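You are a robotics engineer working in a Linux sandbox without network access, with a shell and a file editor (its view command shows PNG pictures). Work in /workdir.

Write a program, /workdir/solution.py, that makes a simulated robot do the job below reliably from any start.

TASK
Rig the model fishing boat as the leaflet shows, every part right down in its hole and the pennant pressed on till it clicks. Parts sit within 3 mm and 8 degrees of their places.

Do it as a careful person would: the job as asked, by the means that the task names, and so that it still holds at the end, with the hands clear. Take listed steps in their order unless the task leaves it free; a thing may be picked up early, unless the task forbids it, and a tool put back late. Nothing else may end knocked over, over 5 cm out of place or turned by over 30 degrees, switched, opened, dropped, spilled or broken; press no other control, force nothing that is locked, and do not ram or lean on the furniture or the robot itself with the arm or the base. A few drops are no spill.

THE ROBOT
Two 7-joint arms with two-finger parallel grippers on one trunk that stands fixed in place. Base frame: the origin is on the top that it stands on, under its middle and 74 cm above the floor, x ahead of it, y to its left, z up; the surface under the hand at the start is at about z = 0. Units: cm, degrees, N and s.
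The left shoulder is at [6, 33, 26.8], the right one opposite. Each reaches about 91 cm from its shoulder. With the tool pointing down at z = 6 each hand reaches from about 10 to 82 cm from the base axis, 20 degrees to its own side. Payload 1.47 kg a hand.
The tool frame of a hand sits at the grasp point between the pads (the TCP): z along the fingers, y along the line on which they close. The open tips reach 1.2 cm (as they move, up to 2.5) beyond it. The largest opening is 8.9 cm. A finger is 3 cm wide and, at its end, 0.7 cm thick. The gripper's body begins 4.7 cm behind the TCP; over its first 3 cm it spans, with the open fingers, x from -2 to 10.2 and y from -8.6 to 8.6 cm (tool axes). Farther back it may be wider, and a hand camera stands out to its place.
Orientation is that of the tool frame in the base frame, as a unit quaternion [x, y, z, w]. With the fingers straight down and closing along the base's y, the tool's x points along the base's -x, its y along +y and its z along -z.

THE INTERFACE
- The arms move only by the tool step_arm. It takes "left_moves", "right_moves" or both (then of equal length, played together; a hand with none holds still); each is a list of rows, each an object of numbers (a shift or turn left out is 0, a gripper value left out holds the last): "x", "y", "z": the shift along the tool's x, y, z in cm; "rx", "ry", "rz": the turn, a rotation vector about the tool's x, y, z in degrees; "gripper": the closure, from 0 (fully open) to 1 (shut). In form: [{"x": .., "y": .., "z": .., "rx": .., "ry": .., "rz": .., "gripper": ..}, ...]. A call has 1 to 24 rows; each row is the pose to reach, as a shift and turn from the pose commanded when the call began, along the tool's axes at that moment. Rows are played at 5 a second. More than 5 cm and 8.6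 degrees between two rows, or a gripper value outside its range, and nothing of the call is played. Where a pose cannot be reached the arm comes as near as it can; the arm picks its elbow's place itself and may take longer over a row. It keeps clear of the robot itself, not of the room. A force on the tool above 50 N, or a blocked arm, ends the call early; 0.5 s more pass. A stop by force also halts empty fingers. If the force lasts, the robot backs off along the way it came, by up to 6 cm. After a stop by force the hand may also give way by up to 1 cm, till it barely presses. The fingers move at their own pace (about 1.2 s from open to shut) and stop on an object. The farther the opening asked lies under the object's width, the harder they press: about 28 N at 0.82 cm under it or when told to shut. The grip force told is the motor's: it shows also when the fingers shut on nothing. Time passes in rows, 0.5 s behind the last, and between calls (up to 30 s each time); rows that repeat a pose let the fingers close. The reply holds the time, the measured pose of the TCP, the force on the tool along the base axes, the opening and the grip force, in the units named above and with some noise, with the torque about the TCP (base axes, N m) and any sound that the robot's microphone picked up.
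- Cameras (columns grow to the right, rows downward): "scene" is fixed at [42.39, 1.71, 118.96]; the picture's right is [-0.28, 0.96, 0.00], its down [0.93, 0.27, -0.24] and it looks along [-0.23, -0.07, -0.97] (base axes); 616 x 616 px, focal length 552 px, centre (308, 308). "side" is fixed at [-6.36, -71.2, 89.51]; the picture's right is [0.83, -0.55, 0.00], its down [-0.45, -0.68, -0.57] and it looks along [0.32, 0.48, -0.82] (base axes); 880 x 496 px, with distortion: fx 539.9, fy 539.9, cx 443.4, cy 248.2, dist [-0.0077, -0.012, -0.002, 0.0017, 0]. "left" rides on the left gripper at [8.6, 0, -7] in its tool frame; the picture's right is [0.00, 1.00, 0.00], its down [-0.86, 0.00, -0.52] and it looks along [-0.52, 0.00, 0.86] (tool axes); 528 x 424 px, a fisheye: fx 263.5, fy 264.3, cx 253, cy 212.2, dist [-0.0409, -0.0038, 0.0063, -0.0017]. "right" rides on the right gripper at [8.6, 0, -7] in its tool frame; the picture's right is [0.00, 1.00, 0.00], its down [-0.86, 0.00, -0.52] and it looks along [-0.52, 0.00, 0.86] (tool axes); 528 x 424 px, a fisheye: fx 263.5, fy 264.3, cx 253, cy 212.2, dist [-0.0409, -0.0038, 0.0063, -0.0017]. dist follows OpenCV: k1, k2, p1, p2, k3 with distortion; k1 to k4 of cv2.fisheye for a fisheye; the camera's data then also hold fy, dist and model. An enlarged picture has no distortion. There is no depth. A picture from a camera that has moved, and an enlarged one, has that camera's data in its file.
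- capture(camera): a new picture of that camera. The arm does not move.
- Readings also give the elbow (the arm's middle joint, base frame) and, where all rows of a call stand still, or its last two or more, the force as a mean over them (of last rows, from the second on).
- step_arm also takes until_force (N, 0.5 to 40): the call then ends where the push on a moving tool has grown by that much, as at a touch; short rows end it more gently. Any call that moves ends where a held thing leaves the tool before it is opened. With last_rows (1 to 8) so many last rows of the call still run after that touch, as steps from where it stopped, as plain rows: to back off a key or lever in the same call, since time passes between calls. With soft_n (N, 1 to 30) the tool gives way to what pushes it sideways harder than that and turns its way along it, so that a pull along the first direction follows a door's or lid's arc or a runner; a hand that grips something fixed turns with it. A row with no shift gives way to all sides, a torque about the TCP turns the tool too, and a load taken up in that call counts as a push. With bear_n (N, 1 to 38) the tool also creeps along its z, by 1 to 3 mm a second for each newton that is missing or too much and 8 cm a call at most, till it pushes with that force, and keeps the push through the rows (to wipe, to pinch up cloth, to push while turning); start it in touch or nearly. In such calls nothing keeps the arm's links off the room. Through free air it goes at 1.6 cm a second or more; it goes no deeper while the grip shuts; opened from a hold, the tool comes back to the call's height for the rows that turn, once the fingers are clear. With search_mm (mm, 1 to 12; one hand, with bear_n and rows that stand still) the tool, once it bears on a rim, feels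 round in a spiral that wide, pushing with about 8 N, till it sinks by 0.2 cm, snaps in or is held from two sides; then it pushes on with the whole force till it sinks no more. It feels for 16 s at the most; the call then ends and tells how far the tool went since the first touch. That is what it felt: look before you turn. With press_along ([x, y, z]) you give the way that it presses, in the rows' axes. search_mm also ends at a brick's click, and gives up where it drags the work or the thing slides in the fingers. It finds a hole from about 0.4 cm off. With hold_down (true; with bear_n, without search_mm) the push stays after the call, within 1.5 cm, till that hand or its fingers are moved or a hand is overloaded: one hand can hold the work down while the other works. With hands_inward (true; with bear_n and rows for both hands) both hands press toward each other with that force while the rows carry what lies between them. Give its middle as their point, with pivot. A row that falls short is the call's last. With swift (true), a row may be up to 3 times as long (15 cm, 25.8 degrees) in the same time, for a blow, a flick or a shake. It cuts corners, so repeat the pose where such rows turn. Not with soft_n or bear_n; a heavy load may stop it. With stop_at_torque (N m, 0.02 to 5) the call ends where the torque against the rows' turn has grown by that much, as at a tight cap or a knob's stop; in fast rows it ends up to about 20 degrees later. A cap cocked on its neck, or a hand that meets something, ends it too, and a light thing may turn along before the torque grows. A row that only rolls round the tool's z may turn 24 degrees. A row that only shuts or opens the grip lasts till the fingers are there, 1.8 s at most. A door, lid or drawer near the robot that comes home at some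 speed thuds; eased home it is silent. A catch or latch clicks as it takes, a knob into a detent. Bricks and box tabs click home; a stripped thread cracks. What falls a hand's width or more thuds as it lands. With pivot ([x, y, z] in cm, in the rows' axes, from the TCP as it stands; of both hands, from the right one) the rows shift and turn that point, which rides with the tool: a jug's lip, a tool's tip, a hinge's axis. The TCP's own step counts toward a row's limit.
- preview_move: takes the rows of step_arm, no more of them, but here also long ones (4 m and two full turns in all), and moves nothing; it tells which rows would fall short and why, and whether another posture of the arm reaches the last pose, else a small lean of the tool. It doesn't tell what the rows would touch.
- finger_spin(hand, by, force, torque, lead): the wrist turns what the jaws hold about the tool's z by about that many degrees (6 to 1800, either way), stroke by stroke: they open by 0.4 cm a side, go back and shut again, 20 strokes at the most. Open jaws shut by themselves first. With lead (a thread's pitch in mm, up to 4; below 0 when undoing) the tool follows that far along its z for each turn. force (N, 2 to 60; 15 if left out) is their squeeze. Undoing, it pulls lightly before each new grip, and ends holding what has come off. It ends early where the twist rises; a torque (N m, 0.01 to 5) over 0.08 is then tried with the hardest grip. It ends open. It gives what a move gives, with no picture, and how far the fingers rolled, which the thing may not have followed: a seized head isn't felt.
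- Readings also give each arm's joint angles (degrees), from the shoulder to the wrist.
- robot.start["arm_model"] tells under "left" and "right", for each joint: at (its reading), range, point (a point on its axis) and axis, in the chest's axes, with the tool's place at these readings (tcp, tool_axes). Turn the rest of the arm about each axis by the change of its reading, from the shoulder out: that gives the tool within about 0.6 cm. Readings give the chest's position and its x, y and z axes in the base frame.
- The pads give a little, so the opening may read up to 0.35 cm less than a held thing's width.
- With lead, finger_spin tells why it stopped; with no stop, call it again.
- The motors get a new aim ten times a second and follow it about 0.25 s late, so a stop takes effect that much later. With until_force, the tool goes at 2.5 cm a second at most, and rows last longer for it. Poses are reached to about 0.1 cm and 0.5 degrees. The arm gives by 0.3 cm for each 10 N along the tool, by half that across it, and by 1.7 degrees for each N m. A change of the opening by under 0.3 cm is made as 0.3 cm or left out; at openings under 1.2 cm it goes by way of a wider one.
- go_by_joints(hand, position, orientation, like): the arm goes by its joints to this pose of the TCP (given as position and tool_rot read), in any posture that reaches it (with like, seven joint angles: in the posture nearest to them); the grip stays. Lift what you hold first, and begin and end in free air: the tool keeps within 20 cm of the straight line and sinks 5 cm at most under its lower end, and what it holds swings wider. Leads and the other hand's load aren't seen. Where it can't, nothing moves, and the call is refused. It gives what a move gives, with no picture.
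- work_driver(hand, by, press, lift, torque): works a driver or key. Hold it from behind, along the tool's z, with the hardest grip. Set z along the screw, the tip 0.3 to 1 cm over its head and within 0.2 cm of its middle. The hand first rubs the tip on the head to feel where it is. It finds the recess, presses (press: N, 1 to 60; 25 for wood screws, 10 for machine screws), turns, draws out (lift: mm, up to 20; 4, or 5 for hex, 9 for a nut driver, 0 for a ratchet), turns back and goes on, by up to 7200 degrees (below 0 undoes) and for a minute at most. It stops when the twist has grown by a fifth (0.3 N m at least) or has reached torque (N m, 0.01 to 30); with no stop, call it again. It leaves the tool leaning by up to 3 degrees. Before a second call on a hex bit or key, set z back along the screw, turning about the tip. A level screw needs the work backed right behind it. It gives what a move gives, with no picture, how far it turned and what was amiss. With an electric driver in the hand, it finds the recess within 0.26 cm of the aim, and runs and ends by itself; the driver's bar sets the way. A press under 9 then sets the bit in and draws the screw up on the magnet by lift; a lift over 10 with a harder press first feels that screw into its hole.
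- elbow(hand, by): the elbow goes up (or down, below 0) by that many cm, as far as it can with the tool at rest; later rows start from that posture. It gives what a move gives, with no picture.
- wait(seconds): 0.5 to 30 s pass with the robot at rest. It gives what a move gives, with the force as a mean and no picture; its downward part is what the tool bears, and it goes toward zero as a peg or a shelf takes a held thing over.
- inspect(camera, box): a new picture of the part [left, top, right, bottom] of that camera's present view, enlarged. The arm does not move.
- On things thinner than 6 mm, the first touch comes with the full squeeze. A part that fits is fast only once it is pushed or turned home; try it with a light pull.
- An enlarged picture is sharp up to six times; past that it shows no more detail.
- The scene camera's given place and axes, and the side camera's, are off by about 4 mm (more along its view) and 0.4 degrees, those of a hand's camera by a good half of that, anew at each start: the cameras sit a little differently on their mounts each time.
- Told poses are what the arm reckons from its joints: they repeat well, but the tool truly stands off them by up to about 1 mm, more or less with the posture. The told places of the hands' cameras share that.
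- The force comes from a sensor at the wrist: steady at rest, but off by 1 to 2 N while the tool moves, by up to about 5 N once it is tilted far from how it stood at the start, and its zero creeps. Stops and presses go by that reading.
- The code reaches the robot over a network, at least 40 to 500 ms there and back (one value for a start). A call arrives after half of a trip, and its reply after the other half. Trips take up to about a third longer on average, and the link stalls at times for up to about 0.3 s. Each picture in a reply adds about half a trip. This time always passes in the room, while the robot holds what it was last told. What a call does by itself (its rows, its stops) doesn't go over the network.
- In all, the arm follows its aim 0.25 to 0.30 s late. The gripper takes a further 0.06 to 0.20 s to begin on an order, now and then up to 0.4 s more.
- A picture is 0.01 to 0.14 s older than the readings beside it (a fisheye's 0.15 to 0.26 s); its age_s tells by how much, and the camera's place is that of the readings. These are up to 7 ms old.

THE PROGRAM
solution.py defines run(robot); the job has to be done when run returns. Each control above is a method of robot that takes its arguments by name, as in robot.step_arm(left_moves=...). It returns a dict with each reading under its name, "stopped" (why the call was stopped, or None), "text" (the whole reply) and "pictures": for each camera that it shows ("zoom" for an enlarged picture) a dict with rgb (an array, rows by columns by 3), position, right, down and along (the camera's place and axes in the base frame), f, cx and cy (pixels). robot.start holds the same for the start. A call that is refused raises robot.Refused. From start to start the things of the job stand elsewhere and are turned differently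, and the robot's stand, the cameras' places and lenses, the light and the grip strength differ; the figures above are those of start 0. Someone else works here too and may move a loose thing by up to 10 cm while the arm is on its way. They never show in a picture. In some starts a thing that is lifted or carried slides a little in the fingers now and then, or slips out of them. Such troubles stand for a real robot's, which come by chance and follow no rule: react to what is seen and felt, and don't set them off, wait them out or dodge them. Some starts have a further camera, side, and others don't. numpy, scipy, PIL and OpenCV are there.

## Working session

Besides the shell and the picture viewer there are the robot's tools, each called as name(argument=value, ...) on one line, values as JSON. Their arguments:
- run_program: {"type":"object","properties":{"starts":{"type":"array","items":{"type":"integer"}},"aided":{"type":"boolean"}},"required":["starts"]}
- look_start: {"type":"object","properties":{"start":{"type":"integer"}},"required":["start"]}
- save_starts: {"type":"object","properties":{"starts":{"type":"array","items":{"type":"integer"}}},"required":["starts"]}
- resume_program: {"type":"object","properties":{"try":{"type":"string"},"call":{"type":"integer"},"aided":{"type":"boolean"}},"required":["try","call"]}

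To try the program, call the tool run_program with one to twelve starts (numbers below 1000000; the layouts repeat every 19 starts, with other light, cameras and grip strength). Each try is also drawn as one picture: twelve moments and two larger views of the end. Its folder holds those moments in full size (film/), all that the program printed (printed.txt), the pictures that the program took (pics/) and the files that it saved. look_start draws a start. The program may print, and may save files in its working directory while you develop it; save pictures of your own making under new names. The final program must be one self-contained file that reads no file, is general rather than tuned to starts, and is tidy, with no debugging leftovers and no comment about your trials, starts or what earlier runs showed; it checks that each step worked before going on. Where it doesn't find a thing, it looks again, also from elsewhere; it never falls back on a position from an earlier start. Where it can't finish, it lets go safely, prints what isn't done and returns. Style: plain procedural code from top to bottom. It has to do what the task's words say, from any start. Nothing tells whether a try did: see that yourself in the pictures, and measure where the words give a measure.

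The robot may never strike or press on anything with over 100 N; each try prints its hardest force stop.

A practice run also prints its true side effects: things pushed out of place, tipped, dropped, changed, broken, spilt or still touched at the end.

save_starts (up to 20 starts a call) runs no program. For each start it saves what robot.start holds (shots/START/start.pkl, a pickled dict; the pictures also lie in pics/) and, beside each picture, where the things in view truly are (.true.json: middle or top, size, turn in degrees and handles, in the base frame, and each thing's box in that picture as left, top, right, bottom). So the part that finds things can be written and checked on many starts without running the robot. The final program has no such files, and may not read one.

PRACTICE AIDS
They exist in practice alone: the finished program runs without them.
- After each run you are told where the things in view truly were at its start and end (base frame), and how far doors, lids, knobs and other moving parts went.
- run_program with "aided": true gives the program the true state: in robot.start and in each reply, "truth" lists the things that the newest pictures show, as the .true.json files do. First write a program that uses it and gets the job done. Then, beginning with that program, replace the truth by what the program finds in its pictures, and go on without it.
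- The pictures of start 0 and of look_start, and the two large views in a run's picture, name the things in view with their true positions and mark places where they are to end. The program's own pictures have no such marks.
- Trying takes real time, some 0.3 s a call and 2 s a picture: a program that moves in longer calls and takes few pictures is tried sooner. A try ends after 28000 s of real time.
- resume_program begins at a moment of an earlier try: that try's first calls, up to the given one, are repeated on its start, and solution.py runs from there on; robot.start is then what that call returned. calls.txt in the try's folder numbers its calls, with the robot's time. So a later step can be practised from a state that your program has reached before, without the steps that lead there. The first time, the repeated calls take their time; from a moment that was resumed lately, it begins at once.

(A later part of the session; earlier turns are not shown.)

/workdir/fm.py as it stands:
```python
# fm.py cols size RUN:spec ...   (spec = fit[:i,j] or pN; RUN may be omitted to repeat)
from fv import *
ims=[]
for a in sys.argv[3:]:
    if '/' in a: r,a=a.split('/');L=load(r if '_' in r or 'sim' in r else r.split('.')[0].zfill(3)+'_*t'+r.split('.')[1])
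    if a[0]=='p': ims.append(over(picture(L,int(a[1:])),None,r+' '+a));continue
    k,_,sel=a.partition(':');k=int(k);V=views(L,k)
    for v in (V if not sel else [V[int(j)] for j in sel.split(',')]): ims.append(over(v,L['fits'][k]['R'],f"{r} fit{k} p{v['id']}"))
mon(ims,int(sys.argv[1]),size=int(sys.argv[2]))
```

```bash
cd /workdir && cat src/g_planning.py
```

```text
# ---------------------------------------------------------------- choosing grips

# How far the tips pass the grip point, and how far that point lies off the middle of the pads.
BITES = np.array([(depth, aside) for depth in (1.7, 1.1, 0.75, 0.45, 0.25) for aside in (0, -0.5, 0.5, -1, 1)])
BITE_COSTS = 0.35 / BITES[:, 0] + 0.5 * BITES[:, 1] ** 2 - 0.2
RELEASE = 0.9    # how much wider than the part the fingers open to let go


def hand_gaps(room, poses, balls, enough):
    """For each pose of the tool, the least gap between these balls of it and the room."""
    centres = balls[:, :3] @ poses[:, :3, :3].transpose(0, 2, 1) + poses[:, None, :3, 3]
    return room_gaps(room, centres, balls[:, 3], enough)


@functools.cache
def room_of(name):
    """The part alone, as something to keep off."""
    return dict(tree=cKDTree(SHAPES[kind(name)]["crust"]), floor=-np.inf)


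def grip_families(name):
    """Each way (cost, point, axes, width) to turn the tool for a grip, in the part's frame."""
    for point, headings, width, cost in GRIPS[kind(name)]:
        for angle in headings:
            for lean in range(-165, 181, 15):
                yield cost, point, turn(EZ, angle - 90) @ turn(EY, 180 + lean), width


def bite_poses(point, axes, width):
    return np.array([pose(point + axes @ (aside, 0, depth - tip_reach(width)), axes) for depth, aside in BITES])


def lean_cost(axes, steepest):
    """How unwelcome it is to lean the tool so; the camera may look down at most that far from upright."""
    lean = np.degrees(np.arccos(np.clip(-axes[2, 2], -1, 1)))
    slant = np.degrees(np.arccos(np.clip(axes[2] @ (0.6, 0, -0.8), -1, 1)))
    return np.inf if lean > 95 or slant > steepest else (lean / 65) ** 2 + 0.5 * (slant / steepest) ** 2


def leg(T, direction, gaps_at, wanted):
    """Tool poses from T in that direction, until gaps_at tells of the gap wanted or of the best there is."""
    poses = np.array([shifted(T, direction * distance) for distance in np.arange(1.5, 26, 1.5)])
    gaps = gaps_at(poses)
    return poses[:max(3, 1 + np.argmax(gaps >= min(wanted, gaps.max())))]


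def station(hand, name, T, hold, opening, room):
    """How the arm stands with the part at T, backs off empty and rises loaded; None if it cannot."""
    tool = T @ inverse(hold)
    rough, other_arm = rough_hand(opening), standing_arm(OTHER[hand], PARKED)

    def arm_costs(postures):
        centres, radii = arm_balls(hand, postures, rough)
        links = slice(FOREARM.start, len(LINK_BALLS))
        gaps = np.minimum(room_gaps(room, centres[:, links], radii[links]), robot_gaps(hand, centres, radii, other_arm))
        return np.where(gaps > 1.2, strain(postures) + 0.1 * (4.5 - gaps).clip(0) ** 2, np.inf)

    postures = postures_for(hand, tool)
    costs = arm_costs(postures) if len(postures) else np.array([np.inf])
    if np.isinf(costs.min()):
        return None
    back = leg(tool, -tool[:3, 2], lambda poses: np.minimum(
        hand_gaps(room, poses, rough, 2.5), hand_gaps(room_of(name), inverse(T) @ poses, rough, 2.5)), 2.5)
    up = leg(tool, EZ, lambda poses: hand_gaps(room, poses, np.vstack([rough, load_balls(name, hold)]), 4), 4)
    if hand_gaps(room, np.vstack([back, up]), fine_hand(opening), 0.3).min() < 0.1:
        return None
    for choice in np.argsort(costs)[:min(8, np.isfinite(costs).sum())]:
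        ways = follow(hand, postures[choice], back), follow(hand, postures[choice], up)
        if ways[0] is not None and ways[1] is not None:
            cost = max(costs[choice], arm_costs(np.vstack(ways)).max())
            if np.isfinite(cost):
                return dict(cost=cost, part=T, hold=hold, back=ways[0][-1], up=ways[1][-1])
    return None


def plan_carry(name, start, goals, tolls=0.0, patience=25):
    """The best hand, grip and postures that take the part from the start to one of the goals, or None."""
    room = room_without(name)
    families = list(grip_families(name))
    ends = [start, *goals]
    leans = np.array([[lean_cost(T[:3, :3] @ axes, 55 if end else 72) for end, T in enumerate(ends)]
                      for _, _, axes, _ in families])
    floors = np.array([family[0] for family in families])[:, None] + leans[:, :1] + leans[:, 1:] + tolls
    floors += 0.5 * min(now["setbacks"] // 2, 4) * now["chance"].uniform(-1, 1, (len(families), 1))

    @functools.cache
    def bite_costs(family, end, slack):
        _, point, axes, width = families[family]
        poses = bite_poses(point, axes, width)
        if end is None:
            gaps = [hand_gaps(room_of(name), poses, fine_hand(width + extra), 0.1) for extra in (0, slack)]
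            return np.where(np.min(gaps, axis=0) > -0.08, BITE_COSTS + 0.6 / slack - 0.3, np.inf)
        gaps = hand_gaps(room, ends[end] @ poses, fine_hand(width + slack), 0.35)
        return np.where(gaps > 0.08, 20 * (0.35 - gaps) ** 2, np.inf)

    @functools.cache
    def stand(hand, family, bite, end, slack):
        _, point, axes, width = families[family]
        return station(hand, name, ends[end], inverse(bite_poses(point, axes, width)[bite]), width + slack, room)

    best = dict(cost=np.inf)
    for family, goal in zip(*np.unravel_index(np.argsort(floors, axis=None), floors.shape)):
        if floors[family, goal] + 0.5 >= best["cost"] or patience <= 0:
            break
        slacks = (1.8, 0.9)
        costs = np.array([bite_costs(family, None, slack) + bite_costs(family, 0, slack) for slack in slacks])
        if np.isfinite(costs.min()):
            costs += floors[family, goal] + bite_costs(family, goal + 1, RELEASE)
        if costs.min() + 0.3 >= best["cost"]:
            continue
        wide, bite = np.unravel_index(costs.argmin(), costs.shape)
        patience -= np.isfinite(best["cost"])
        for hand in HANDS:
            pick = stand(hand, family, bite, 0, slacks[wide])
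            put = pick and stand(hand, family, bite, goal + 1, RELEASE)
            if put and costs.min() + pick["cost"] + put["cost"] < best["cost"]:
                best = dict(cost=costs.min() + pick["cost"] + put["cost"], hand=hand, pick=pick, put=put,
                            width=families[family][3], slack=slacks[wide])
    return best if np.isfinite(best["cost"]) else None


def resting_places(name, rests):
    """Poses of the part in these ways of resting, turned every way, on the freest spots of the table."""
    crusts = np.vstack([apply(T, SHAPES[kind(other)]["crust"]) for other, T in places.items() if other != name])
    spots = np.mgrid[22:56:2, -50:60:2].reshape(2, -1).T
    merits = cKDTree(crusts[:, :2]).query(spots)[0].clip(0, 12) - 0.04 * np.linalg.norm(spots - (38, 0), axis=1)
    poses = []
    for _ in range(2):
        best = spots[merits.argmax()]
        merits[np.linalg.norm(spots - best, axis=1) < 15] = -np.inf
        for rest in rests:
            repeats = len(same_turns(name, 45)) if abs(rest[2, 2]) > 0.99 and kind(name) not in ROUND else 1
            poses += [pose(np.r_[best, 0], turn(EZ, yaw)) @ rest for yaw in range(0, 360 // repeats, 45 // repeats)
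                      if rest[2, 2] > -0.5]
    return poses


def plan_way(name):
    """The carry to the part's seat or, where that is awkward, to a better place on the table."""
    seats = seats_of(name)
    plan = plan_carry(name, places[name], seats)
    if plan and plan["cost"] < 5:
        return plan
    stops, tolls = resting_places(name, rest_poses(name)), [0] * len(seats)
    for T in stops:
        onward = plan_carry(name, T, seats, patience=2)
        tolls.append(1 + onward["cost"] if onward else 15 - 3 * T[2, 2])
    plan = plan_carry(name, places[name], seats + stops, np.array(tolls), 60)
    if not plan:
        now["lost"][name] = places[name]
        raise Trouble(f"no grip reaches the {name}")
    return plan


def best_station(hand, goals):
    """The best way to bring the part, as it is held now, to one of the goals, or None."""
    arm, room = now[hand], room_without()
    opening = arm["width"] + RELEASE
    tools = np.array(goals) @ inverse(arm["hold"])
    best, least = None, np.inf
    for T, tool, gap in zip(goals, tools, hand_gaps(room, tools, fine_hand(opening), 0.3)):
        lean = lean_cost(tool[:3, :3], 75)
        put = gap > 0.05 and lean < least and station(hand, arm["holds"], T, arm["hold"], opening, room)
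        if put and lean + put["cost"] < least:
            best, least = put, lean + put["cost"]
    return best


def plan_anew(hand, to_seat):
    """Where to take a part that has slid: into its seat, far enough in to drop home, or onto the table."""
    name, axes = now[hand]["holds"], held_pose(hand)[:3, :3]
    corners = corners_of(name, pose(axes=axes))
    as_held = pose(-np.r_[corners.mean(0)[:2], corners[:, 2].min()], axes)
    seats = seats_of(name) if to_seat else []
    for goals in (seats, [shifted(T, 0.4 * EZ) for T in seats],
                  resting_places(name, rest_poses(name)), resting_places(name, [as_held, shifted(as_held, EZ)])):
        put = goals and best_station(hand, goals)
        if put:
            return put
    raise Trouble(f"the {name} cannot be put anywhere as it is held")


def plan_press(name):
    """The hand and its postures for pressing on top of a part with shut fingers."""
    room, top = room_without(name), SHAPES[name]["corners"][:, 2].max()
    choices = []
    for lean in (0, -15, 15):
        for hand in HANDS:
            for yaw in range(0, 360, 30):
                tips = pose(top * EZ, turn(EZ, yaw) @ turn(EY, 180 + lean))
                put = station(hand, name, places[name], inverse(tips @ pose(-tip_reach(0) * EZ)), 0, room)
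                if put:
                    choices.append((put["cost"] + abs(put["back"] - now[hand]["posture"]).mean() / 30, hand, put))
        if choices:
            return min(choices, key=lambda choice: choice[0])[1:]
    raise Trouble(f"no hand reaches the top of the {name}")
```

```bash
cd /workdir && cat src/h_job.py; cat x/debug.py; cat mk.sh
```

```text
# ---------------------------------------------------------------- measuring


def is_long(name):
    return bool(SHAPES[kind(name)]["radius"] > 6)


def measure(name, guess, pictures, point, play, *wider_plays):
    """Match a standing thing anew, trusting the last picture most; its play is about the point, in base axes."""
    views = [view_of(picture, name) for picture in pictures]
    T, support = widening_fit(views, guess, pose(point), play, wider_plays)
    if support < SURE:
        now["lost"][name] = guess
        raise Trouble(f"the {name} is not where it should be")
    note_place(name, refine(views[-1:], T, pose(point), (0.06, 0.06, 0.01, 0.001, 0.001, 0.002))[0])


def measure_seat(name, pictures):
    """Match anew the hull or, for the part that goes on top of it, the mast."""
    if SEATS[name][0] == "mainsail":
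        foot = seats_of("mainsail")[0][:3, 3]
        measure("mainsail", pose(foot, places["mainsail"][:3, :3]), pictures, foot, (0.2, 0.2, 0.06, 0.02, 0.02, 0.04))
    else:
        T = places["hull"]
        level = pose(T[:3, 3] * (1, 1, 0), turn(EZ, np.degrees(np.arctan2(T[1, 0], T[0, 0])))) @ rest_poses("hull")[0]
        measure("hull", level, pictures, seats_of(name)[0][:3, 3], (0.3, 0.3, 0.03, 0.001, 0.001, 0.02))


def portraits(hand):
    """A picture of the held part and, if it is long, one of its foot."""
    name, T = now[hand]["holds"], held_pose(hand)
    return [snap(hand, corners_of(name, T), 6)] + [snap(hand, T[:3, 3], 8) for _ in range(is_long(name))]


def measure_hold(hand, put):
    """See how the part lies in the fingers; it must not have slid from the hold that the plan counts on."""
    arm = now[hand]
    name = arm["holds"]
    views = [view_of(picture, name) for picture in portraits(hand)]
    pads = arm["tool"] @ pose((0, 0, tip_reach(arm["width"]) - 1))
    slides = np.outer((0.5, 1, 1, 2, 3, 1), (0.4, 0.04, 0.4, 0.015, 0.15, 0.06))
    T, support = widening_fit(views, arm["tool"] @ put["hold"], pads, (0.08, 0.06, 0.05, 0.01, 0.015, 0.03), slides)
    arm["sure"] = support > SURE
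    arm["hold"] = inverse(arm["tool"]) @ T
    if not arm["sure"] or not is_near(inverse(arm["hold"]), inverse(put["hold"]), 0.35, 4):
        raise Trouble(f"the {name} has slid in the fingers")


def check_seated(hand, name):
    """Draw back from a part that should now sit in its place, and see how it does."""
    seat = nearest_seat(name, places[name])
    around = np.vstack([corners_of(name, seat), seat[:3, 3] + box(10, 10, 0)])
    pictures = [snap(hand, around)]
    back_off(hand)
    pictures.append(snap(hand, around))
    measure_seat(name, pictures)
    seat = nearest_seat(name, seat)
    measure(name, seat, pictures, seat[:3, 3], (0.05, 0.05, 0.05, 0.03, 0.03, 0.06), (0.2, 0.2, 0.8, 0.06, 0.06, 0.1))


# ---------------------------------------------------------------- taking and fitting parts

# Where a part is tried in turn, toward the camera and across that way, from where its seat is seen.
NUDGES = 0.14 * np.array([(0, 0), (0, 0), (1, 0), (-1, 0), (0, 1), (0, -1), (2, 0), (-2, 0),
                          (1, 1), (-1, -1), (1, -1), (-1, 1), (3, 0), (-3, 0)])


def glide(hand, goal, force=6):
    """Move straight to the goal through what should be free air."""
    if move(hand, goal, 0.5, until_force=force)["stopped"] and not is_near(now[hand]["tool"], goal, 0.3, 2):
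        raise Trouble(f"the {hand} hand has met something")


def back_off(hand):
    """Draw the hand out into free air: upward with a load, else along its fingers."""
    arm, room, balls = now[hand], room_without(), tool_balls(hand)
    direction, wanted = (EZ, 4) if arm["holds"] else (-arm["tool"][:3, 2], 2.5)
    if hand_gaps(room, arm["tool"][None], balls, 3)[0] < 2:
        glide(hand, leg(arm["tool"], direction, lambda poses: hand_gaps(room, poses, balls, wanted), wanted)[-1], 20)


def take(name, plan):
    """Look at the part on the way in, grip it and lift it clear."""
    hand, expected, grip = plan["hand"], plan["pick"]["part"], inverse(plan["pick"]["hold"])
    arm = now[hand]
    rise, lean = (0.03, 0.004) if abs(expected[2, :3]).max() > 0.9999 else (0.2, 0.06)
    if in_slot(name) and SLOTS[name][0] == "sail_rack":
        rise, lean = 0.03, 0.03
    set_opening(hand, plan["width"] + plan["slack"])
    go(hand, plan["pick"]["back"])
    pictures = []
    for _ in range(2):
        pictures.append(snap(hand, corners_of(name), 6))
        measure(name, expected, pictures, expected[:3, 3], (0.4, 0.4, rise, lean, lean, 0.1))
        if not is_near(places[name], expected, 1, 10):
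            now["lost"][name] = places[name]
            raise Trouble(f"the {name} has moved")
        if not is_near(arm["tool"], places[name] @ grip, 0.15, 1.5):
            glide(hand, places[name] @ grip)
    set_opening(hand, 0)
    if abs(arm["width"] - plan["width"]) > 0.4:
        set_opening(hand, max(arm["width"], plan["width"]) + RELEASE)
        now["lost"][name] = places[name]
        raise Trouble(f"the fingers have not got the {name}")
    arm.update(holds=name, hold=inverse(arm["tool"]) @ places.pop(name), bite=arm["width"], sure=True)
    now["heard"] = ""
    back_off(hand)


def let_go(hand):
    arm = now[hand]
    places[arm["holds"]] = held_pose(hand)
    arm.update(holds=None, hold=None)
    set_opening(hand, arm["width"] + RELEASE)


def set_down(hand, put):
    """Lower the held part onto the table until it touches, and leave it there."""
    arm = now[hand]
    name = arm["holds"]
    go(hand, put["up"])
    if arm["sure"]:
        measure_hold(hand, put)
        glide(hand, shifted(put["part"], EZ) @ inverse(arm["hold"]))
    move(hand, shifted(put["part"], -1.4 * EZ) @ inverse(arm["hold"]), 0.1, until_force=3)
    let_go(hand)
    now["lost"][name] = places[name]
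    back_off(hand)


def hover(hand, goal):
    """Bring the held part exactly to the goal; the arm ignores tiny steps, so each correction bobs."""
    glide(hand, goal @ inverse(now[hand]["hold"]))
    for bob in (0.15, 0):
        miss = goal[:3, 3] - held_pose(hand)[:3, 3]
        if np.hypot(*miss[:2]) > 0.06:
            glide(hand, shifted(now[hand]["tool"], miss + bob * EZ))


def push(hand, seat, force):
    """Push the held part along the seat's axis till it meets that force; gives its height over the seat."""
    depth = (inverse(seat) @ held_pose(hand))[2, 3] + 0.3 + 0.04 * force
    move(hand, shifted(now[hand]["tool"], -depth * seat[:3, 2]), 0.1, until_force=force)
    return (inverse(seat) @ held_pose(hand))[2, 3]


def insert(hand, put):
    """Line the held part up with its seat by sight, push it right down and let it go."""
    arm = now[hand]
    name = arm["holds"]
    stroke = STROKES[kind(name)]

    def seat(height=0.0):
        return nearest_seat(name, put["part"]) @ pose(height * EZ)

    deep_enough = put["part"][2, 3] - seat()[2, 3] + 0.35
    go(hand, put["up"])
    measure_hold(hand, put)
    far = snap(hand, seat()[:3, 3], 18)
    measure_seat(name, [far])
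    if not is_near(seat(), put["part"], 1.2, 6):
        raise Trouble("the boat has moved")
    above = seat(held_pose(hand)[2, 3] - seat()[2, 3]) @ inverse(arm["hold"])
    if not is_near(arm["tool"], above, 0.25, 1.5):
        glide(hand, above)
    for toward, across in NUDGES:
        glide(hand, seat(stroke + 1.5) @ inverse(arm["hold"]))
        measure_hold(hand, put)
        near = snap(hand, seat()[:3, 3], 14)
        measure_seat(name, [far, near])
        way = unit((near["camera"] - seat())[:3, 3] * (1, 1, 0))
        hover(hand, shifted(seat(stroke + 0.25), toward * way + across * np.cross(EZ, way)))
        height = push(hand, seat(), 4)
        if 0.2 < height < stroke - 0.35:
            height = push(hand, seat(), 10)
        if height < deep_enough:
            measure_hold(hand, put)
            let_go(hand)
            check_seated(hand, name)
            return
    arm["sure"] = False
    raise Trouble(f"the {name} does not find its seat")


def press_home(name):
    """Press on the part with the tips of the shut fingers, harder and harder, until it clicks."""
    hand, put = plan_press(name)
    set_opening(hand, 0)
    go(hand, put["back"])
    point = put["part"][:3, 3]
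    measure(name, put["part"], [snap(hand, corners_of(name), 6)], point, (0.3, 0.3, 0.03, 0.004, 0.004, 0.03))
    touch = places[name] @ inverse(put["hold"])
    glide(hand, shifted(touch, 0.8 * EZ))
    move(hand, shifted(touch, -0.6 * EZ), 0.1, until_force=3)
    for _ in range(30):
        if has_clicked() or now[hand]["force"][2] > 41 or now[hand]["tool"][2, 3] < touch[2, 3] - 0.9:
            break
        move(hand, shifted(now[hand]["tool"], -0.18 * EZ), 0.1)
    move(hand, shifted(now[hand]["tool"], 3 * EZ), 0.3)
    check_seated(hand, name)


def has_clicked():
    return "snap" in now["heard"] or "click" in now["heard"]


def deliver(hand, put):
    seat = nearest_seat(now[hand]["holds"], put["part"])
    if is_near(put["part"], seat, 1.5, 10):
        insert(hand, put)
    else:
        set_down(hand, put)


def install(name):
    """Bring one part to its seat, going on from wherever a trouble leaves it."""
    troubles = []
    while now["lost"] or not is_home(name) or name == "pennant" and not has_clicked():
        now["setbacks"] = sum(map(bool, troubles))
        if len(troubles) > 24 or len(troubles) > 4 and len(set(troubles[-5:])) == 1:
            raise Trouble(f"the {name} would not go in")
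        troubles.append(attempt(next_step, name))
    now["seated"].append(name)


def next_step(name):
    for hand in HANDS:
        back_off(hand)
    for thing in list(now["lost"]):
        locate(thing)
        del now["lost"][thing]
    if holder():
        deliver(holder(), plan_anew(holder(), now[holder()]["sure"]))
    elif not is_home(name):
        plan = plan_way(name)
        take(name, plan)
        deliver(plan["hand"], plan["put"])
    elif name == "pennant" and not has_clicked():
        press_home(name)


def attempt(action, *arguments):
    """Do the action; tells what went wrong, if anything did."""
    try:
        action(*arguments)
    except (Trouble, now["robot"].Refused) as trouble:
        print(f"Trouble: {trouble}.")
        return str(trouble)
    return None


def withdraw(hand):
    """Put down what the hand still holds and take it clear of the work."""
    back_off(hand)
    if now[hand]["holds"]:
        set_down(hand, plan_anew(hand, False))
    park(hand)


def rig():
    for hand in HANDS:
        tool = now[hand]["tool"]
        move(hand, shifted(tool, max(0, 40 - tool[2, 3]) * EZ), 4)
    take_stock()
    for name in SEATS:
        if name in FITTINGS:
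            now["lost"][name] = places[name]
        install(name)


def run(robot):
    begin(robot)
    attempt(rig)
    for hand in HANDS * 3:
        attempt(withdraw, hand)
    missing = [name for name in SEATS if name not in now["seated"]]
    print(f"Not done: {', '.join(missing)}." if missing else "The boat is rigged.")


# ======== DEV ONLY
import pickle, time, traceback
np.set_printoptions(precision=2, suppress=True, linewidth=200)
DBG = dict(n=0, calls=0, t0=time.time(), raw=[])
def _draw(view, T):
    im = cv2.resize(view["rgb"], None, fx=1.5, fy=1.5, interpolation=cv2.INTER_CUBIC)
    for u in project(view, apply(T, outline(view, T)[0])):
        cv2.circle(im, tuple(np.round(u * 1.5 + .25).astype(int).tolist()), 1, (0, 255, 255), -1)
    return im
_rp = read_picture
def read_picture(hand, shot):
    p = _rp(hand, shot); p["rgb"] = shot["rgb"]; p["id"] = len(DBG["raw"]); DBG["raw"].append(0)
    small = {k: v for k, v in p.items() if k not in ("smooth", "slopes", "distances", "rgb")}
    small["jpg"] = cv2.imencode(".jpg", shot["rgb"][..., ::-1], [cv2.IMWRITE_JPEG_QUALITY, 97, cv2.IMWRITE_JPEG_SAMPLING_FACTOR, 0x111111])[1]
    DBG["raw"][-1] = small
    return p
_vo = view_of
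def view_of(picture, name, *a):
    return dict(_vo(picture, name, *a), name=name)
_fit = fit
FITS = []
def fit(views, T, frame, play):
    R, s = _fit(views, T, frame, play)
    d = inverse(frame) @ R @ inverse(T) @ frame
    print(f"  fit{len(FITS)} {views[0]['name']} p{[v['id'] for v in views]} sup {s:.2f} d {d[:3,3]} r {turn_vector(d[:3,:3]).round(1)}")
    FITS.append(dict(name=views[0]["name"], views=[(v["id"], v["screens"]) for v in views], T=T, frame=frame, play=play, R=R, s=s))
    return R, s
_search = search
def search(name, pictures, allowed, spots):
    r = _search(name, pictures, allowed, spots)
    print("  search", name, [p["id"] for p in pictures], [(round(float(s), 2), middle_of(name, T).round(1).tolist(), round(float(T[2, 2]), 1)) for s, T in r[:3]])
    return r
class _Spy:
    def __init__(s, r): s._r = r; s.start = r.start; s.Refused = r.Refused
    def __getattr__(s, k):
        f = getattr(s._r, k)
        def g(**kw):
            DBG["calls"] += 1
            try: r = f(**kw)
            except s.Refused as e:
                print("  REFUSED", k, e); raise
            if k != "inspect":
                h = kw.get("hand") or ("left" if "left_moves" in kw else "right")
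                snd = [l for l in r["text"].split("\n") if "heard" in l.lower() or "click" in l.lower() or "thud" in l.lower() or "short" in l.lower() or "search" in l.lower()]
                print(f"  #{DBG['calls']} t{r['clock']:.0f} {k[:4]} {h[0]} {r[h+'_position']} F{r[h+'_wrist_force']} w{r[h+'_grip_width']}", {a: b for a, b in kw.items() if np.isscalar(b) and a != 'hand'} or "", (r["stopped"] or "").replace("the force on the tool changed by as much as was asked","FORCE")[:70].split(";")[0], snd or "")
            return r
        return g
def _trace(fn):
    def g(*a, **k):
        print(">", fn.__name__, *[x for x in a if isinstance(x, str)], f"[{time.time()-DBG['t0']:.0f}s]")
        STATES[DBG["calls"]] = pickle.dumps((dict(places), {k: v for k, v in now.items() if k not in ("robot", "refusals")}))
        return fn(*a, **k)
    return g
STATES = {}
for _n in TRACED: globals()[_n] = _trace(globals()[_n])
_run = run
def run(robot):
    try: _run(_Spy(robot))
    except Exception: traceback.print_exc(file=__import__("sys").stdout)
    pickle.dump(dict(raw=DBG["raw"], fits=FITS, states=STATES), open("log.pkl", "wb"))
    print(f"END {time.time()-DBG['t0']:.0f}s", "\n" * 3000)
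_pw = plan_way
def plan_way(name):
    p = _pw(name); H = inverse(p["pick"]["hold"])
    ln = lambda T: round(float(np.degrees(np.arccos(-T[2, 2]))))
    print("  PLAN", name, p["hand"], round(p["cost"], 1), "lean", ln(p["pick"]["part"] @ H), ln(p["put"]["part"] @ H), "w", p["width"], "tcp", H[:3, 3], "x", H[:3, 0], "to", p["put"]["part"][:3, 3])
    return p
_push = push
def push(hand, seat, force):
    a = inverse(seat) @ held_pose(hand); h = _push(hand, seat, force); off = inverse(seat) @ held_pose(hand)
    print("  OFF", force, a[:2, 3], off[:3, 3], turn_vector(off[:3, :3]).round(1)); return h
_cs = check_seated
def check_seated(hand, name):
    _cs(hand, name); off = inverse(nearest_seat(name, places[name])) @ places[name]
    print("  SEAT", name, is_home(name), off[:3, 3], turn_vector(off[:3, :3]).round(1))
_cm = closer_match
def closer_match(hand, name, T, resting):
    s, R = _cm(hand, name, T, resting); print("  CLOSER", name, resting, f"p{len(DBG['raw'])-1}", round(s, 2), R[:3, 3], R[2, :3]); return s, R
cd /workdir; (cat src/*.py; echo "TRACED=[n for n in 'install take insert locate confirm set_down press_home take_stock'.split() if n in globals()]"; cat x/debug.py $@) > solution.py
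```

```bash
cd /workdir && sed -n 252,290p src/e_vision.py; cat fv.py ed.py sim.py ss.sh; ls runs
```

```text
    """The pose near T that suits the views best, and its support; frame and play as for refine."""
    chance, play = np.random.default_rng(0), np.asarray(play)
    inner = inverse(frame) @ T
    extent = max(play[:3].max(), play[3:].max() * views[0]["body"]["radius"])
    best = np.zeros((1, 6))
    for spread in (1.3, 0.4, 0.15, 0.05)[:2 + 2 * (extent > 0.25)]:
        changes = np.vstack([best, best[chance.integers(len(best), size=1200)] + spread * chance.normal(size=(1200, 6))])
        moves = np.tile(np.eye(4), (len(changes), 1, 1))
        moves[:, :3, 3] = changes[:, :3] * play[:3]
        moves[:, :3, :3] = Rotation.from_rotvec(changes[:, 3:] * play[3:]).as_matrix()
        poses = frame @ moves @ inner
        scores = np.mean([rate(view, poses[0], poses, 0.25 * spread * extent) for view in views], axis=0)
        order = np.argsort(0.002 * (changes ** 2).sum(1) - scores)
        best = changes[order[:12]]
    results = [refine(views, T, frame, play, change) for change in (np.zeros(6), best[0])]
    return results[int(results[1][1] > results[0][1] + 0.01)]


def widening_fit(views, T, frame, play, wider_plays):
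    """A fit within the play or, where that is poor, a clearly better one within the wider plays."""
    T, support = fit(views, T, frame, play)
    for number, wider in enumerate(wider_plays):
        if support < (0.72 if number else 0.86):
            other = fit(views, T, frame, wider)
            T, support = other if other[1] > support + 0.08 else (T, support)
    return T, support


def likely_spots(view):
    """Spots (strength, pixel) at which the colours of the view's thing gather unexplained."""
    body, gains = view["body"], colour_gains(view)
    blur = 0.07 * np.sqrt(body["area"]) * view["f"] / view["camera"][2, 3]
    colours, counts = np.unique(body["colours"][body["dot_owner"]], return_counts=True)
    shrink = max(1, int(blur / 2))
    heat = 0
    for colour, share in zip(colours, counts / counts.sum()):
        if colour != "any":
            gain = cv2.resize(gains[colour].clip(0), None, fx=1 / shrink, fy=1 / shrink, interpolation=cv2.INTER_AREA)
            inner, outer = (ndimage.gaussian_filter(gain, wide * blur / shrink, mode="constant") for wide in (1, 3))
from dev import *
import sys
def load(r):
    d=glob.glob(f'runs/{r}')[-1];L=pickle.load(open(d+'/log.pkl','rb'));return L
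def picture(L,i):
    p=dict(L['raw'][i]);rgb=cv2.imdecode(p['jpg'],1)[...,::-1].copy()
    smooth = cv2.GaussianBlur(rgb.astype(np.float32), (0, 0), 1.0)
    slopes = np.array([cv2.Sobel(smooth, -1, 1, 0), cv2.Sobel(smooth, -1, 0, 1)]) / 8
    return dict(p,rgb=rgb,smooth=smooth,slopes=slopes,distances=[])
def views(L,k):
    F=L['fits'][k];return [dict(picture(L,i),body=SHAPES[kind(F['name'])],screens=s) for i,s in F['views']]
def over(v,T,tag='',z=2):
    im=cv2.resize(v['rgb'],None,fx=z,fy=z,interpolation=cv2.INTER_CUBIC)
    if T is not None:
      for u in project(v,apply(T,outline(v,T)[0])): cv2.circle(im,tuple(np.round(u*z+(z-1)/2).astype(int).tolist()),2,(0,255,255),-1)
    cv2.putText(im,tag,(6,36),0,1.2,(255,255,0),3);return im
def state(L,call):
    k=max(c for c in L['states'] if c<=call);P,N=pickle.loads(L['states'][k]);places.clear();places.update(P);now.clear();now.update(N,refusals=[])
if __name__=='__main__':
    L=load(sys.argv[1]);ims=[]
    for a in sys.argv[4:]:
        if a[0]=='p': ims.append(over(picture(L,int(a[1:])),None,a));continue
        k,_,sel=a.partition(':');k=int(k);V=views(L,k)
        for v in (V if not sel else [V[int(j)] for j in sel.split(',')]): ims.append(over(v,L['fits'][k]['R'],f"fit{k} p{v['id']}"))
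    mon(ims,int(sys.argv[2]),size=int(sys.argv[3]))
import glob
def sub(a,b,n=1):
    hits=[f for f in sorted(glob.glob('/workdir/src/*.py')) if a in open(f).read()]
    assert len(hits)==1,(len(hits),a)
    s=open(hits[0]).read();assert s.count(a)==n,(s.count(a),a);open(hits[0],'w').write(s.replace(a,b))
def fn(name,text):
    import re
    for f in sorted(glob.glob('/workdir/src/*.py')):
        s=open(f).read();m=re.search(r'^def '+name+r'\(.*?(?=^\n\n|\Z)',s,re.S|re.M)
        if m:
            open(f,'w').write(s[:m.start()]+(text.strip('\n')+'\n'+s[m.end():] if text else s[m.end()+2:]));return
    raise Exception(name)
"""offline stand-in robot: python3 sim.py LAYOUT [drop=name,..] [move=name,..] [slide=name] [seed=n] [only=a,b] [quick=1]"""
import sys,os,pickle,glob,time as _t
os.environ['OMP_NUM_THREADS']='1'
import dev
from dev import np,cv2,Rotation,ConvexHull,pose,turn,apply,inverse,shifted,EZ,EY,EX,SHAPES,SEATS,SLOTS,kind,COLOURS,CAMERA,tip_reach,HANDS,unit,turn_angle
cv2.setNumThreads(1);np.seterr(divide='ignore')
MESH={}
def rgb_of(c):
    if c=='any':return np.array([70.,75,90])
    a,b,m=COLOURS[c][0];g=4.7+m-(a+b)/3;return np.exp([g+a,g,g+b])-8
def mesh(k):
    if k not in MESH:
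        o=[]
        for c,P in SHAPES[k]['solids']:
            for e in np.unique(np.round(ConvexHull(P).equations,4),axis=0):
                o.append((rgb_of(c),P[abs(P@e[:3]+e[3])<6e-3],e))
        MESH[k]=o
    return MESH[k]
def render(things,C,f,cx,cy,rng):
    S=1056;f*=2;cx*=2;cy*=2;im=np.empty((S,S,3),np.float32);im[:]=rgb_of('table');zb=np.full((S,S),1e9,np.float32)
    U=((np.arange(S)+.5-cx)/f).astype(np.float32);V=((np.arange(S)+.5-cy)/f).astype(np.float32)
    for n,T in things.items():
        if n=='clutter':continue
        M=inverse(C)@T;eye=inverse(M)[:3,3]
        for col,P,e in mesh(kind(n)):
            if e[:3]@eye+e[3]<=0 or len(P)<3:continue
            Q=apply(M,P)
            if Q[:,2].min()<1:continue
            u=Q[:,:2]/Q[:,2:]*f+(cx-.5,cy-.5);lo=np.floor(u.min(0)).clip(0,S).astype(int);hi=(np.ceil(u.max(0))+1).clip(0,S).astype(int)
            if (hi<=lo).any():continue
            m=np.zeros((hi[1]-lo[1],hi[0]-lo[0]),np.uint8);cv2.fillConvexPoly(m,cv2.convexHull(np.int32((u-lo)*16)),1,shift=4)
            N=M[:3,:3]@e[:3];z=(np.float32(N@Q[0])/(np.float32(N[0])*U[None,lo[0]:hi[0]]+np.float32(N[1])*V[lo[1]:hi[1],None]+np.float32(N[2]))).clip(Q[:,2].min(),Q[:,2].max())
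            w=np.s_[lo[1]:hi[1],lo[0]:hi[0]];m=(m>0)&(z<zb[w]);zb[w][m]=z[m];im[w][m]=col*(.85+.17*(T[:3,:3]@e[:3])@(.3,.2,.93))
    im=cv2.GaussianBlur(cv2.resize(im,(528,528),interpolation=cv2.INTER_AREA),(0,0),.8)
    return np.uint8((im+rng.normal(size=(528,528,1))*1.5).clip(0,255))
class Sim:
    class Refused(Exception):pass
    def __init__(s,l,o):
        import tp
        s.o=o;s.rng=np.random.default_rng(int(o.get('seed',[0])[0])*100+l);tp.setup(l);s.W=dict(dev.places);s.W.update(dev.truth(l))
        s.start=dev.Fake(l).start;s.q={h:np.array(s.start[h+'_joint angles']) for h in HANDS};s.w={h:8.87 for h in HANDS};s.held=None;s.n=0;s.bumps=set()
        s.T={h:dev.tool_at(h,s.q[h]) for h in HANDS};s.start.update(s.reply());s.rest=set()
    def world(s):
        W=dict(s.W)
        if s.held:W[s.held[1]]=s.T[s.held[0]]@s.held[2]
        return W
    def reply(s,stopped=None,text=''):
        s.n+=1;r=dict(stopped=stopped,text=text,clock=s.n,**({'heard':'snap'} if 'snap' in text else {}))
        for h in HANDS:r.update({h+'_position':s.T[h][:3,3].round(2).tolist(),h+'_tool_rot':Rotation.from_matrix(s.T[h][:3,:3]).as_quat().round(4).tolist(),h+'_joint angles':s.q[h].round(1).tolist(),h+'_grip_width':round(s.w[h],2),h+'_wrist_force':[0,0,0],h+'_ft_torque':[0,0,0]})
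        return r
    def check(s,h,fine=True):
        B=dev.fine_hand(s.w[h]);C=apply(s.T[h],B[:,:3]);R=np.where(B[:,3]>1,B[:,3]-.4,B[:,3]-.05)
        if s.held and s.held[0]==h:
            P=apply(s.T[h]@s.held[2],SHAPES[kind(s.held[1])]['crust'][::2]);C=np.vstack([C,P]);R=np.r_[R,np.full(len(P),-.12)]
        if (C[:,2]-R).min()<0:s.bump(h,'table')
        for n,T in s.W.items():
            b=SHAPES[kind(n)];Q=apply(inverse(T),C);k=np.linalg.norm(Q-b['middle'],axis=1)<b['radius']+R
            if n in dev.TOPS or (s.held and n==SEATS[s.held[1]][0]):k&=R>0
            if k.any():
                d=np.maximum.reduceat(Q[k]@b['planes'][:,:3].T+b['planes'][:,3],b['first_plane'],axis=1).min(1)
                d=np.where(d>0,np.maximum(d,dev.room_of(n)['tree'].query(Q[k])[0]-.1),d)
                if (d<R[k]-.03).any():s.bump(h,n)
    def bump(s,h,n):
        if (n,s.n) not in s.bumps:print('  !!BUMP',h,n,'holding',s.held and s.held[1])
        s.bumps.add((n,s.n))
    def scatter(s,n,T,rests,reach):
        b=SHAPES[kind(n)];tree=dev.cKDTree(np.vstack([apply(A,SHAPES[kind(k)]['crust'])[:,:2] for k,A in s.W.items() if k!=n and not(n=='hull' and k in s.rest)]))
        for i in range(3000):
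            d=np.r_[s.rng.uniform(-1,1,2)*(reach+i/100*bool(rests)),0]
            A=pose(apply(T,b['middle'])*(1,1,0)+d,turn(EZ,s.rng.uniform(0,360)))@rests[s.rng.integers(len(rests))] if rests else shifted(T,d)@pose(axes=turn(EZ,s.rng.normal()*8))
            if tree.query(apply(A,b['crust'])[:,:2])[0].min()>.8 and apply(A,b['middle'])[0]>8:
                for k in [n]+(list(s.rest) if n=='hull' else []):s.W[k]=A@inverse(T)@s.W.get(k,T)
                print('  !!PUT',n,A[:3,3],A[2,:3]);return
    def trouble(s,k,n):
        if kind(n) in s.o.get(k,[]):s.o[k].remove(kind(n));return True
    def go_by_joints(s,hand,position,orientation,like):
        q0=s.q[hand]
        for t in np.linspace(0,1,12):s.q[hand]=q0+(np.array(like)-q0)*t;s.T[hand]=dev.tool_at(hand,s.q[hand]);s.check(hand)
        for n in list(s.W):
            if np.linalg.norm(s.W[n][:3,3]-position)<16 and (n!='hull' or len(s.rest)>2) and s.trouble('move',n):s.scatter(n,s.W[n],None if n=='hull' else [T for T in dev.rest_poses(n) if T[2,2]>.9] or dev.rest_poses(n),7)
        if s.held and s.held[0]==hand:
            n=s.held[1]
            if s.trouble('slide',n):
                P=pose((0,0,1.5));d=s.T[hand][2,:3]*(-.35,0,-.35);s.held[2]=P@pose(d,turn(EY,s.rng.normal()*5))@inverse(P)@s.held[2];print('  !!SLID')
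            elif s.trouble('drop',n):
                T=s.world()[n];s.held=None;s.w[hand]=0.;s.scatter(n,T,dev.rest_poses(n),8);return s.reply('stopped: the held thing left the tool')
        return s.reply()
    def grip(s,h,w):
        if s.held and s.held[0]==h:
            if w>s.w[h]:
                n=s.held[1];T=s.W[n]=s.world()[n];s.held=None;on,seat=SEATS[n];off=inverse(s.W[on]@seat)@T
                if np.linalg.norm(off[:3,3])<1:s.rest.add(n);s.W[n]=pose((s.W[on]@seat)[:3,3],T[:3,:3])
            return
        for n,T in s.W.items():
            if n in SEATS and w<s.w[h]:
                Q=apply(inverse(s.T[h])@T,np.vstack([SHAPES[kind(n)]['dots'],SHAPES[kind(n)]['corners']]));Q=Q[(abs(Q[:,0])<1.5)&(Q[:,2]>-1.2)&(Q[:,2]<2.5)&(abs(Q[:,1])<s.w[h]/2)]
                if len(Q) and np.ptp(Q[:,1])>w:
                    s.w[h]=np.ptp(Q[:,1]);s.held=[h,n,shifted(inverse(s.T[h])@s.W.pop(n),-EY*(Q[:,1].max()+Q[:,1].min())/2)];s.rest.discard(n);return
        s.w[h]=w
    def step_arm(s,left_moves=None,right_moves=None,**k):
        h='left' if left_moves else 'right';T0=s.T[h];rows=left_moves or right_moves;assert len(rows)<=24
        for r in rows:
            T=T0@pose([r.get(a,0) for a in 'xyz'],turn([r.get('r'+a,0) for a in 'xyz'],1))
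            if np.linalg.norm(T[:3,3]-s.T[h][:3,3])>5 or turn_angle(inverse(T)@s.T[h])>8.6:raise s.Refused('row too long')
            q=dev.follow(h,s.q[h],[T])
            if q is None:print('  !!SHORT');return s.reply(text='short')
            s.q[h]=q[0];down=T[2,3]<s.T[h][2,3];s.T[h]=T
            if s.held and s.held[0]==h and down:
                n=s.held[1];A=s.world()[n];on,seat=SEATS[n];off=(inverse(s.W[on]@seat)@A)[:3,3]
                low=off[2]-(np.hypot(*off[:2])>.13)*dev.STROKES[kind(n)] if np.hypot(*off[:2])<2 else apply(A,SHAPES[kind(n)]['corners'])[:,2].min()
                if low<0:s.T[h]=shifted(T,-low*EZ);return s.reply('stopped: the force on the tool changed by as much as was asked')
            if not s.held and down and s.w[h]<.1:
                o=apply(inverse(s.W['pennant'])@T,(0,0,2.53))
                if np.hypot(*o[:2])<.7 and 0<o[2]<1.9:s.T[h]=shifted(T,(1.9-o[2])*EZ);return s.reply('force' if k else None,'heard: snap'*(not k and s.rng.random()<.3))
            s.check(h)
            if 'gripper' in r:s.grip(h,8.87*(1-r['gripper']))
        return s.reply()
    def wait(s,seconds):return s.reply()
    def inspect(s,camera,box):
        L=s.start['pictures'][camera];K=np.array([[L['f'],0,L['cx']],[0,L['fy'],L['cy']],[0,0,1]]);l,t,r,b=box;assert 0<=l<r and 0<=t<b
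        P=cv2.fisheye.undistortPoints(np.array([[(x,y) for x in(l,(l+r)/2,r) for y in(t,(t+b)/2,b)]],float),K,np.array(L['dist']))[0]
        f=528/np.ptp(P,axis=0).max();c=264-f*(P.min(0)+P.max(0))/2;T=s.T[camera];C=T@CAMERA;F=pose((0,s.w[camera]/2,tip_reach(s.w[camera])))
        rgb=render({**s.world(),'finger 1':T@F,'finger 2':T@pose(axes=turn(EZ,180))@F},C@pose((.1,-.15,.3)),f,*c,s.rng)
        return dict(s.reply(),pictures=dict(zoom=dict(rgb=rgb,position=C[:3,3],right=C[:3,0],down=C[:3,1],along=C[:3,2],f=f,cx=c[0],cy=c[1])))
if __name__=='__main__':
    l=int(sys.argv[1]);o={a.split('=')[0]:a.split('=')[1].split(',') for a in sys.argv[2:]}
    R=Sim(l,o);G={'__name__':'sol'};exec(compile(open('solution.py').read(),'/workdir/solution.py','exec'),G);_t.sleep=lambda x:0
    os.makedirs(f'runs/sim{l}',exist_ok=True);P0=dict(R.W)
    if 'only' in o:
        first=list(map(kind,SEATS)).index(o['only'][0]);inst=G['install'];done=list(SEATS)[:first]
        for n in done:R.W[n]=P0[n]=R.W[SEATS[n][0]]@SEATS[n][1];R.rest.add(n)
        G['install']=lambda n:inst(n) if kind(n) in o['only'] else None
        ov=G['overview'];G['overview']=lambda *a:ov(*a) if G['places'] else [];G['final_check']=lambda:[]
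        def stock():G['places'].update(P0);G['now']['floor']=0;G['now']['seated']+=done
        G['take_stock']=stock
    os.chdir(f'runs/sim{l}');G['run'](R)
    print('RESULT',l,'missing',[n for n in SEATS if n not in R.rest and ('only' not in o or kind(n) in o['only'])],'bumps',len(R.bumps),'calls',R.n)
# ss.sh "args1" "args2" : two offline sims, short report
i=0; for a in "$@"; do i=$((i+1)); timeout 560 python3 sim.py $a > /tmp/s$i.txt 2>&1 & done; wait
i=0; for a in "$@"; do i=$((i+1)); echo "== $a"; grep -i 'trouble\|RESULT\|!!\|Error\|rigged\|Not done\|File' /tmp/s$i.txt | uniq -c | cut -c5-110 | head -30; done
002_start1
003_start1
004_start15
005_start15
006_start15
007_start15
008_start19
008_start20
009_start21
009_start22
009_start23
009_start24
009_start25
009_start26
009_start27
009_start28
009_start29
010_start30
010_start31
010_start32
010_start33
010_start34
010_start35
010_start36
010_start37
011_start9
012_start0
012_start1
012_start12
012_start15
012_start3
012_start4
012_start7
012_start9
013_start15
013_start4
013_start7
013_start9
014_start4
015_start4
016_start4
017_start1
017_start4
017_start7
018_start4
019_start1
019_start4
019_start7
020_start1
020_start4
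020_start7
021_start1
022_start1
sim4
sim7
```

```bash
cd /workdir && sh mk.sh && cat dev.py && cat tr.py sv.py tp.py two.sh && python3 fm.py 3 500 20.4/p3 p4 p8 p9 p10
```

```text
import os,glob,pickle,time,json
os.environ['OMP_NUM_THREADS']='1'
def source(): return ''.join(open(f).read() for f in sorted(glob.glob('/workdir/src/*.py')))
open('/workdir/x/all.py','w').write(source())
exec(compile(source(),'/workdir/x/all.py','exec'))
np.set_printoptions(precision=2,suppress=True,linewidth=200)
from mon import mon
from sv import log
from tr import things
NAMES={'model boat hull':'hull','red mainsail':'mainsail','white jib':'jib','yellow mizzen sail':'mizzen','fishing pole':'pole','deckhouse':'deckhouse','hatch cover':'hatch','windlass':'windlass','little cask':'cask','rudder':'rudder','tiller':'tiller','blue pennant':'pennant'}
class Fake:
    class Refused(Exception):pass
    def __init__(s,l): s.start=pickle.load(open(f'/workdir/shots/{l}/start.pkl','rb'))
def truth(l):
    o={}
    for t in things(l):
        n=NAMES.get(t['name'])
        if n and n!='pole' and t['tilt']<10:
            R=turn(EZ,t['yaw']);o[n]=pose(t['centre']-R@SHAPES[n]['middle'],R)
    o['hull'][2,3]=8
    o['sail_rack']=o['rudder']@inverse(SLOTS['rudder'][1]);o['fittings_rack']=o['tiller']@inverse(SLOTS['tiller'][1])
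    for r in('sail_rack','fittings_rack'):o[r][2,3]=2.4
    for n,(r,T) in SLOTS.items():
        if n not in FITTINGS:o[n]=o[r]@T
    return o
def pic(e):
    now[e['hand']]['width']=e['width'];p=read_picture(e['hand'],e['pic']);p['rgb']=e['pic']['rgb'];p['tag']=e['tag'];return p
def draw(p,items,crop=False,bodies=None):
    im=cv2.resize(p['rgb'],None,fx=2,fy=2,interpolation=cv2.INTER_CUBIC);us=[]
    for n,T in items.items():
        b=bodies[n] if bodies else SHAPES[kind(n)]
        for u in project(p,apply(T,outline(dict(p,body=b,screens={} if bodies else screens(p,n)),T)[0])):
            cv2.circle(im,tuple(np.round(u*2+.5).astype(int).tolist()),1,(0,255,255),-1);us.append(u*2)
    if crop and len(us):
        us=np.array(us);c=(us.min(0)+us.max(0))/2;r=min(528,int(np.ptp(us,axis=0).max()/2+25));c=np.clip(c,r,1056-r).astype(int)
        im=im[c[1]-r:c[1]+r,c[0]-r:c[0]+r]
    return im
def pair(w):
    F=pose((0,w/2,tip_reach(w)));return shape(*[(c,apply(T,p)) for T in(F,pose(axes=turn(EZ,180))@F) for c,p in SHAPES['finger']['solids']],*SHAPES['palm']['solids'])
def cal(L):
    for h in HANDS:
        E=[e for e in L if e['tag']=='cal' and e['hand']==h];P=[pic(e) for e in E];T0=P[0]['tool']
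        B=[pair(e['width']) for e in E]
        for p in P:p['camera']=T0@CAMERA
        T,s=refine([dict(p,body=b,screens={}) for p,b in zip(P,B)],T0,T0@CAMERA,np.array([.25,.25,.5,.004,.004,.004]),reaches=(60,40,25,15,8,5,3))
        now[h]['camera']=inverse(T)@T0@CAMERA
    return [draw(p,{'f':T},bodies={'f':b}) for p,b in zip(P,B)]
import json,glob,pickle
def things(s):
    out={}
    for f in sorted(glob.glob(f'shots/{s}/pics/*.true.json')):
        d=json.load(open(f))
        for t in d['things']:
            out[(t['name'],tuple(t['centre']))]=t
    return [out[k] for k in sorted(out)]
if __name__=='__main__':
  for s in range(20):
    st=pickle.load(open(f'shots/{s}/start.pkl','rb'))
    print('==',s,st['left_position'],st['right_position'],st['chest position'],st['pictures']['scene']['position'],st['pictures']['scene']['f'],list(st['pictures']))
    for t in things(s):
        if s<3 or t['name'] in('model boat hull',): print('  ',t['name'],t['centre'],t['size'],t['yaw'],t['tilt'],t['foot_top_z'],{k:v for k,v in t.items() if k not in('name','centre','size','yaw','tilt','foot_top_z','box')})
    print('    ',sorted(set(t['name'] for t in things(s))))
import glob,pickle
def log(l): return pickle.load(open([f for f in glob.glob(f'runs/0*_start{l+19}/log.pkl') if f[5:8] in('008','009','010')][0],'rb'))
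from dev import *
import sys
def setup(l):
    begin(Fake(l));places.update(pickle.load(open(f'x/places{l}.pkl','rb')));now['floor']=0
    tr=truth(l)
    for n,z in zip(TOPS,(8,2.4,2.4)):places[n]=pose(np.r_[places[n][:2,3],z],turn(EZ,np.degrees(np.arctan2(places[n][1,0],places[n][0,0]))))
    places.update({n:places[r]@T for n,(r,T) in SLOTS.items() if n not in FITTINGS})
    for n in FITTINGS:
        if n in tr: places[n]=tr[n]
    if l==14:
        r=[T for T in rest_poses('cask') if abs(T[2,2])<.5][0];places['cask']=pose((16.6,-31.6,0),turn(EZ,40))@r
def lean(T): return np.degrees(np.arccos(-T[2,2]))
if __name__=='__main__':
  for l in eval(sys.argv[1]):
    setup(l);s=f'L{l}';T0=time.time()
    for n,(on,seat) in SEATS.items():
        t0=time.time()
        p=plan_carry(n,places[n],[places[on]@seat@S for S in same_turns(n)])
        if p is None: s+=f' | {n} NONE {time.time()-t0:.0f}s'
        elif p['cost']>2.6:
            H=inverse(p['pick']['hold'])
            s+=f" | {n[:4]} {p['hand'][0]} {p['cost']:.1f} {lean(p['pick']['part']@H):.0f}/{lean(p['put']['part']@H):.0f} w{p['width']}"
        places[n]=places[on]@seat
    print(s,f'{time.time()-T0:.0f}s',flush=True)
python3 $1 "range(0,19,2)" > v/o1.txt 2>&1 & python3 $1 "range(1,19,2)" > v/o2.txt 2>&1; wait; cat v/o1.txt v/o2.txt
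```

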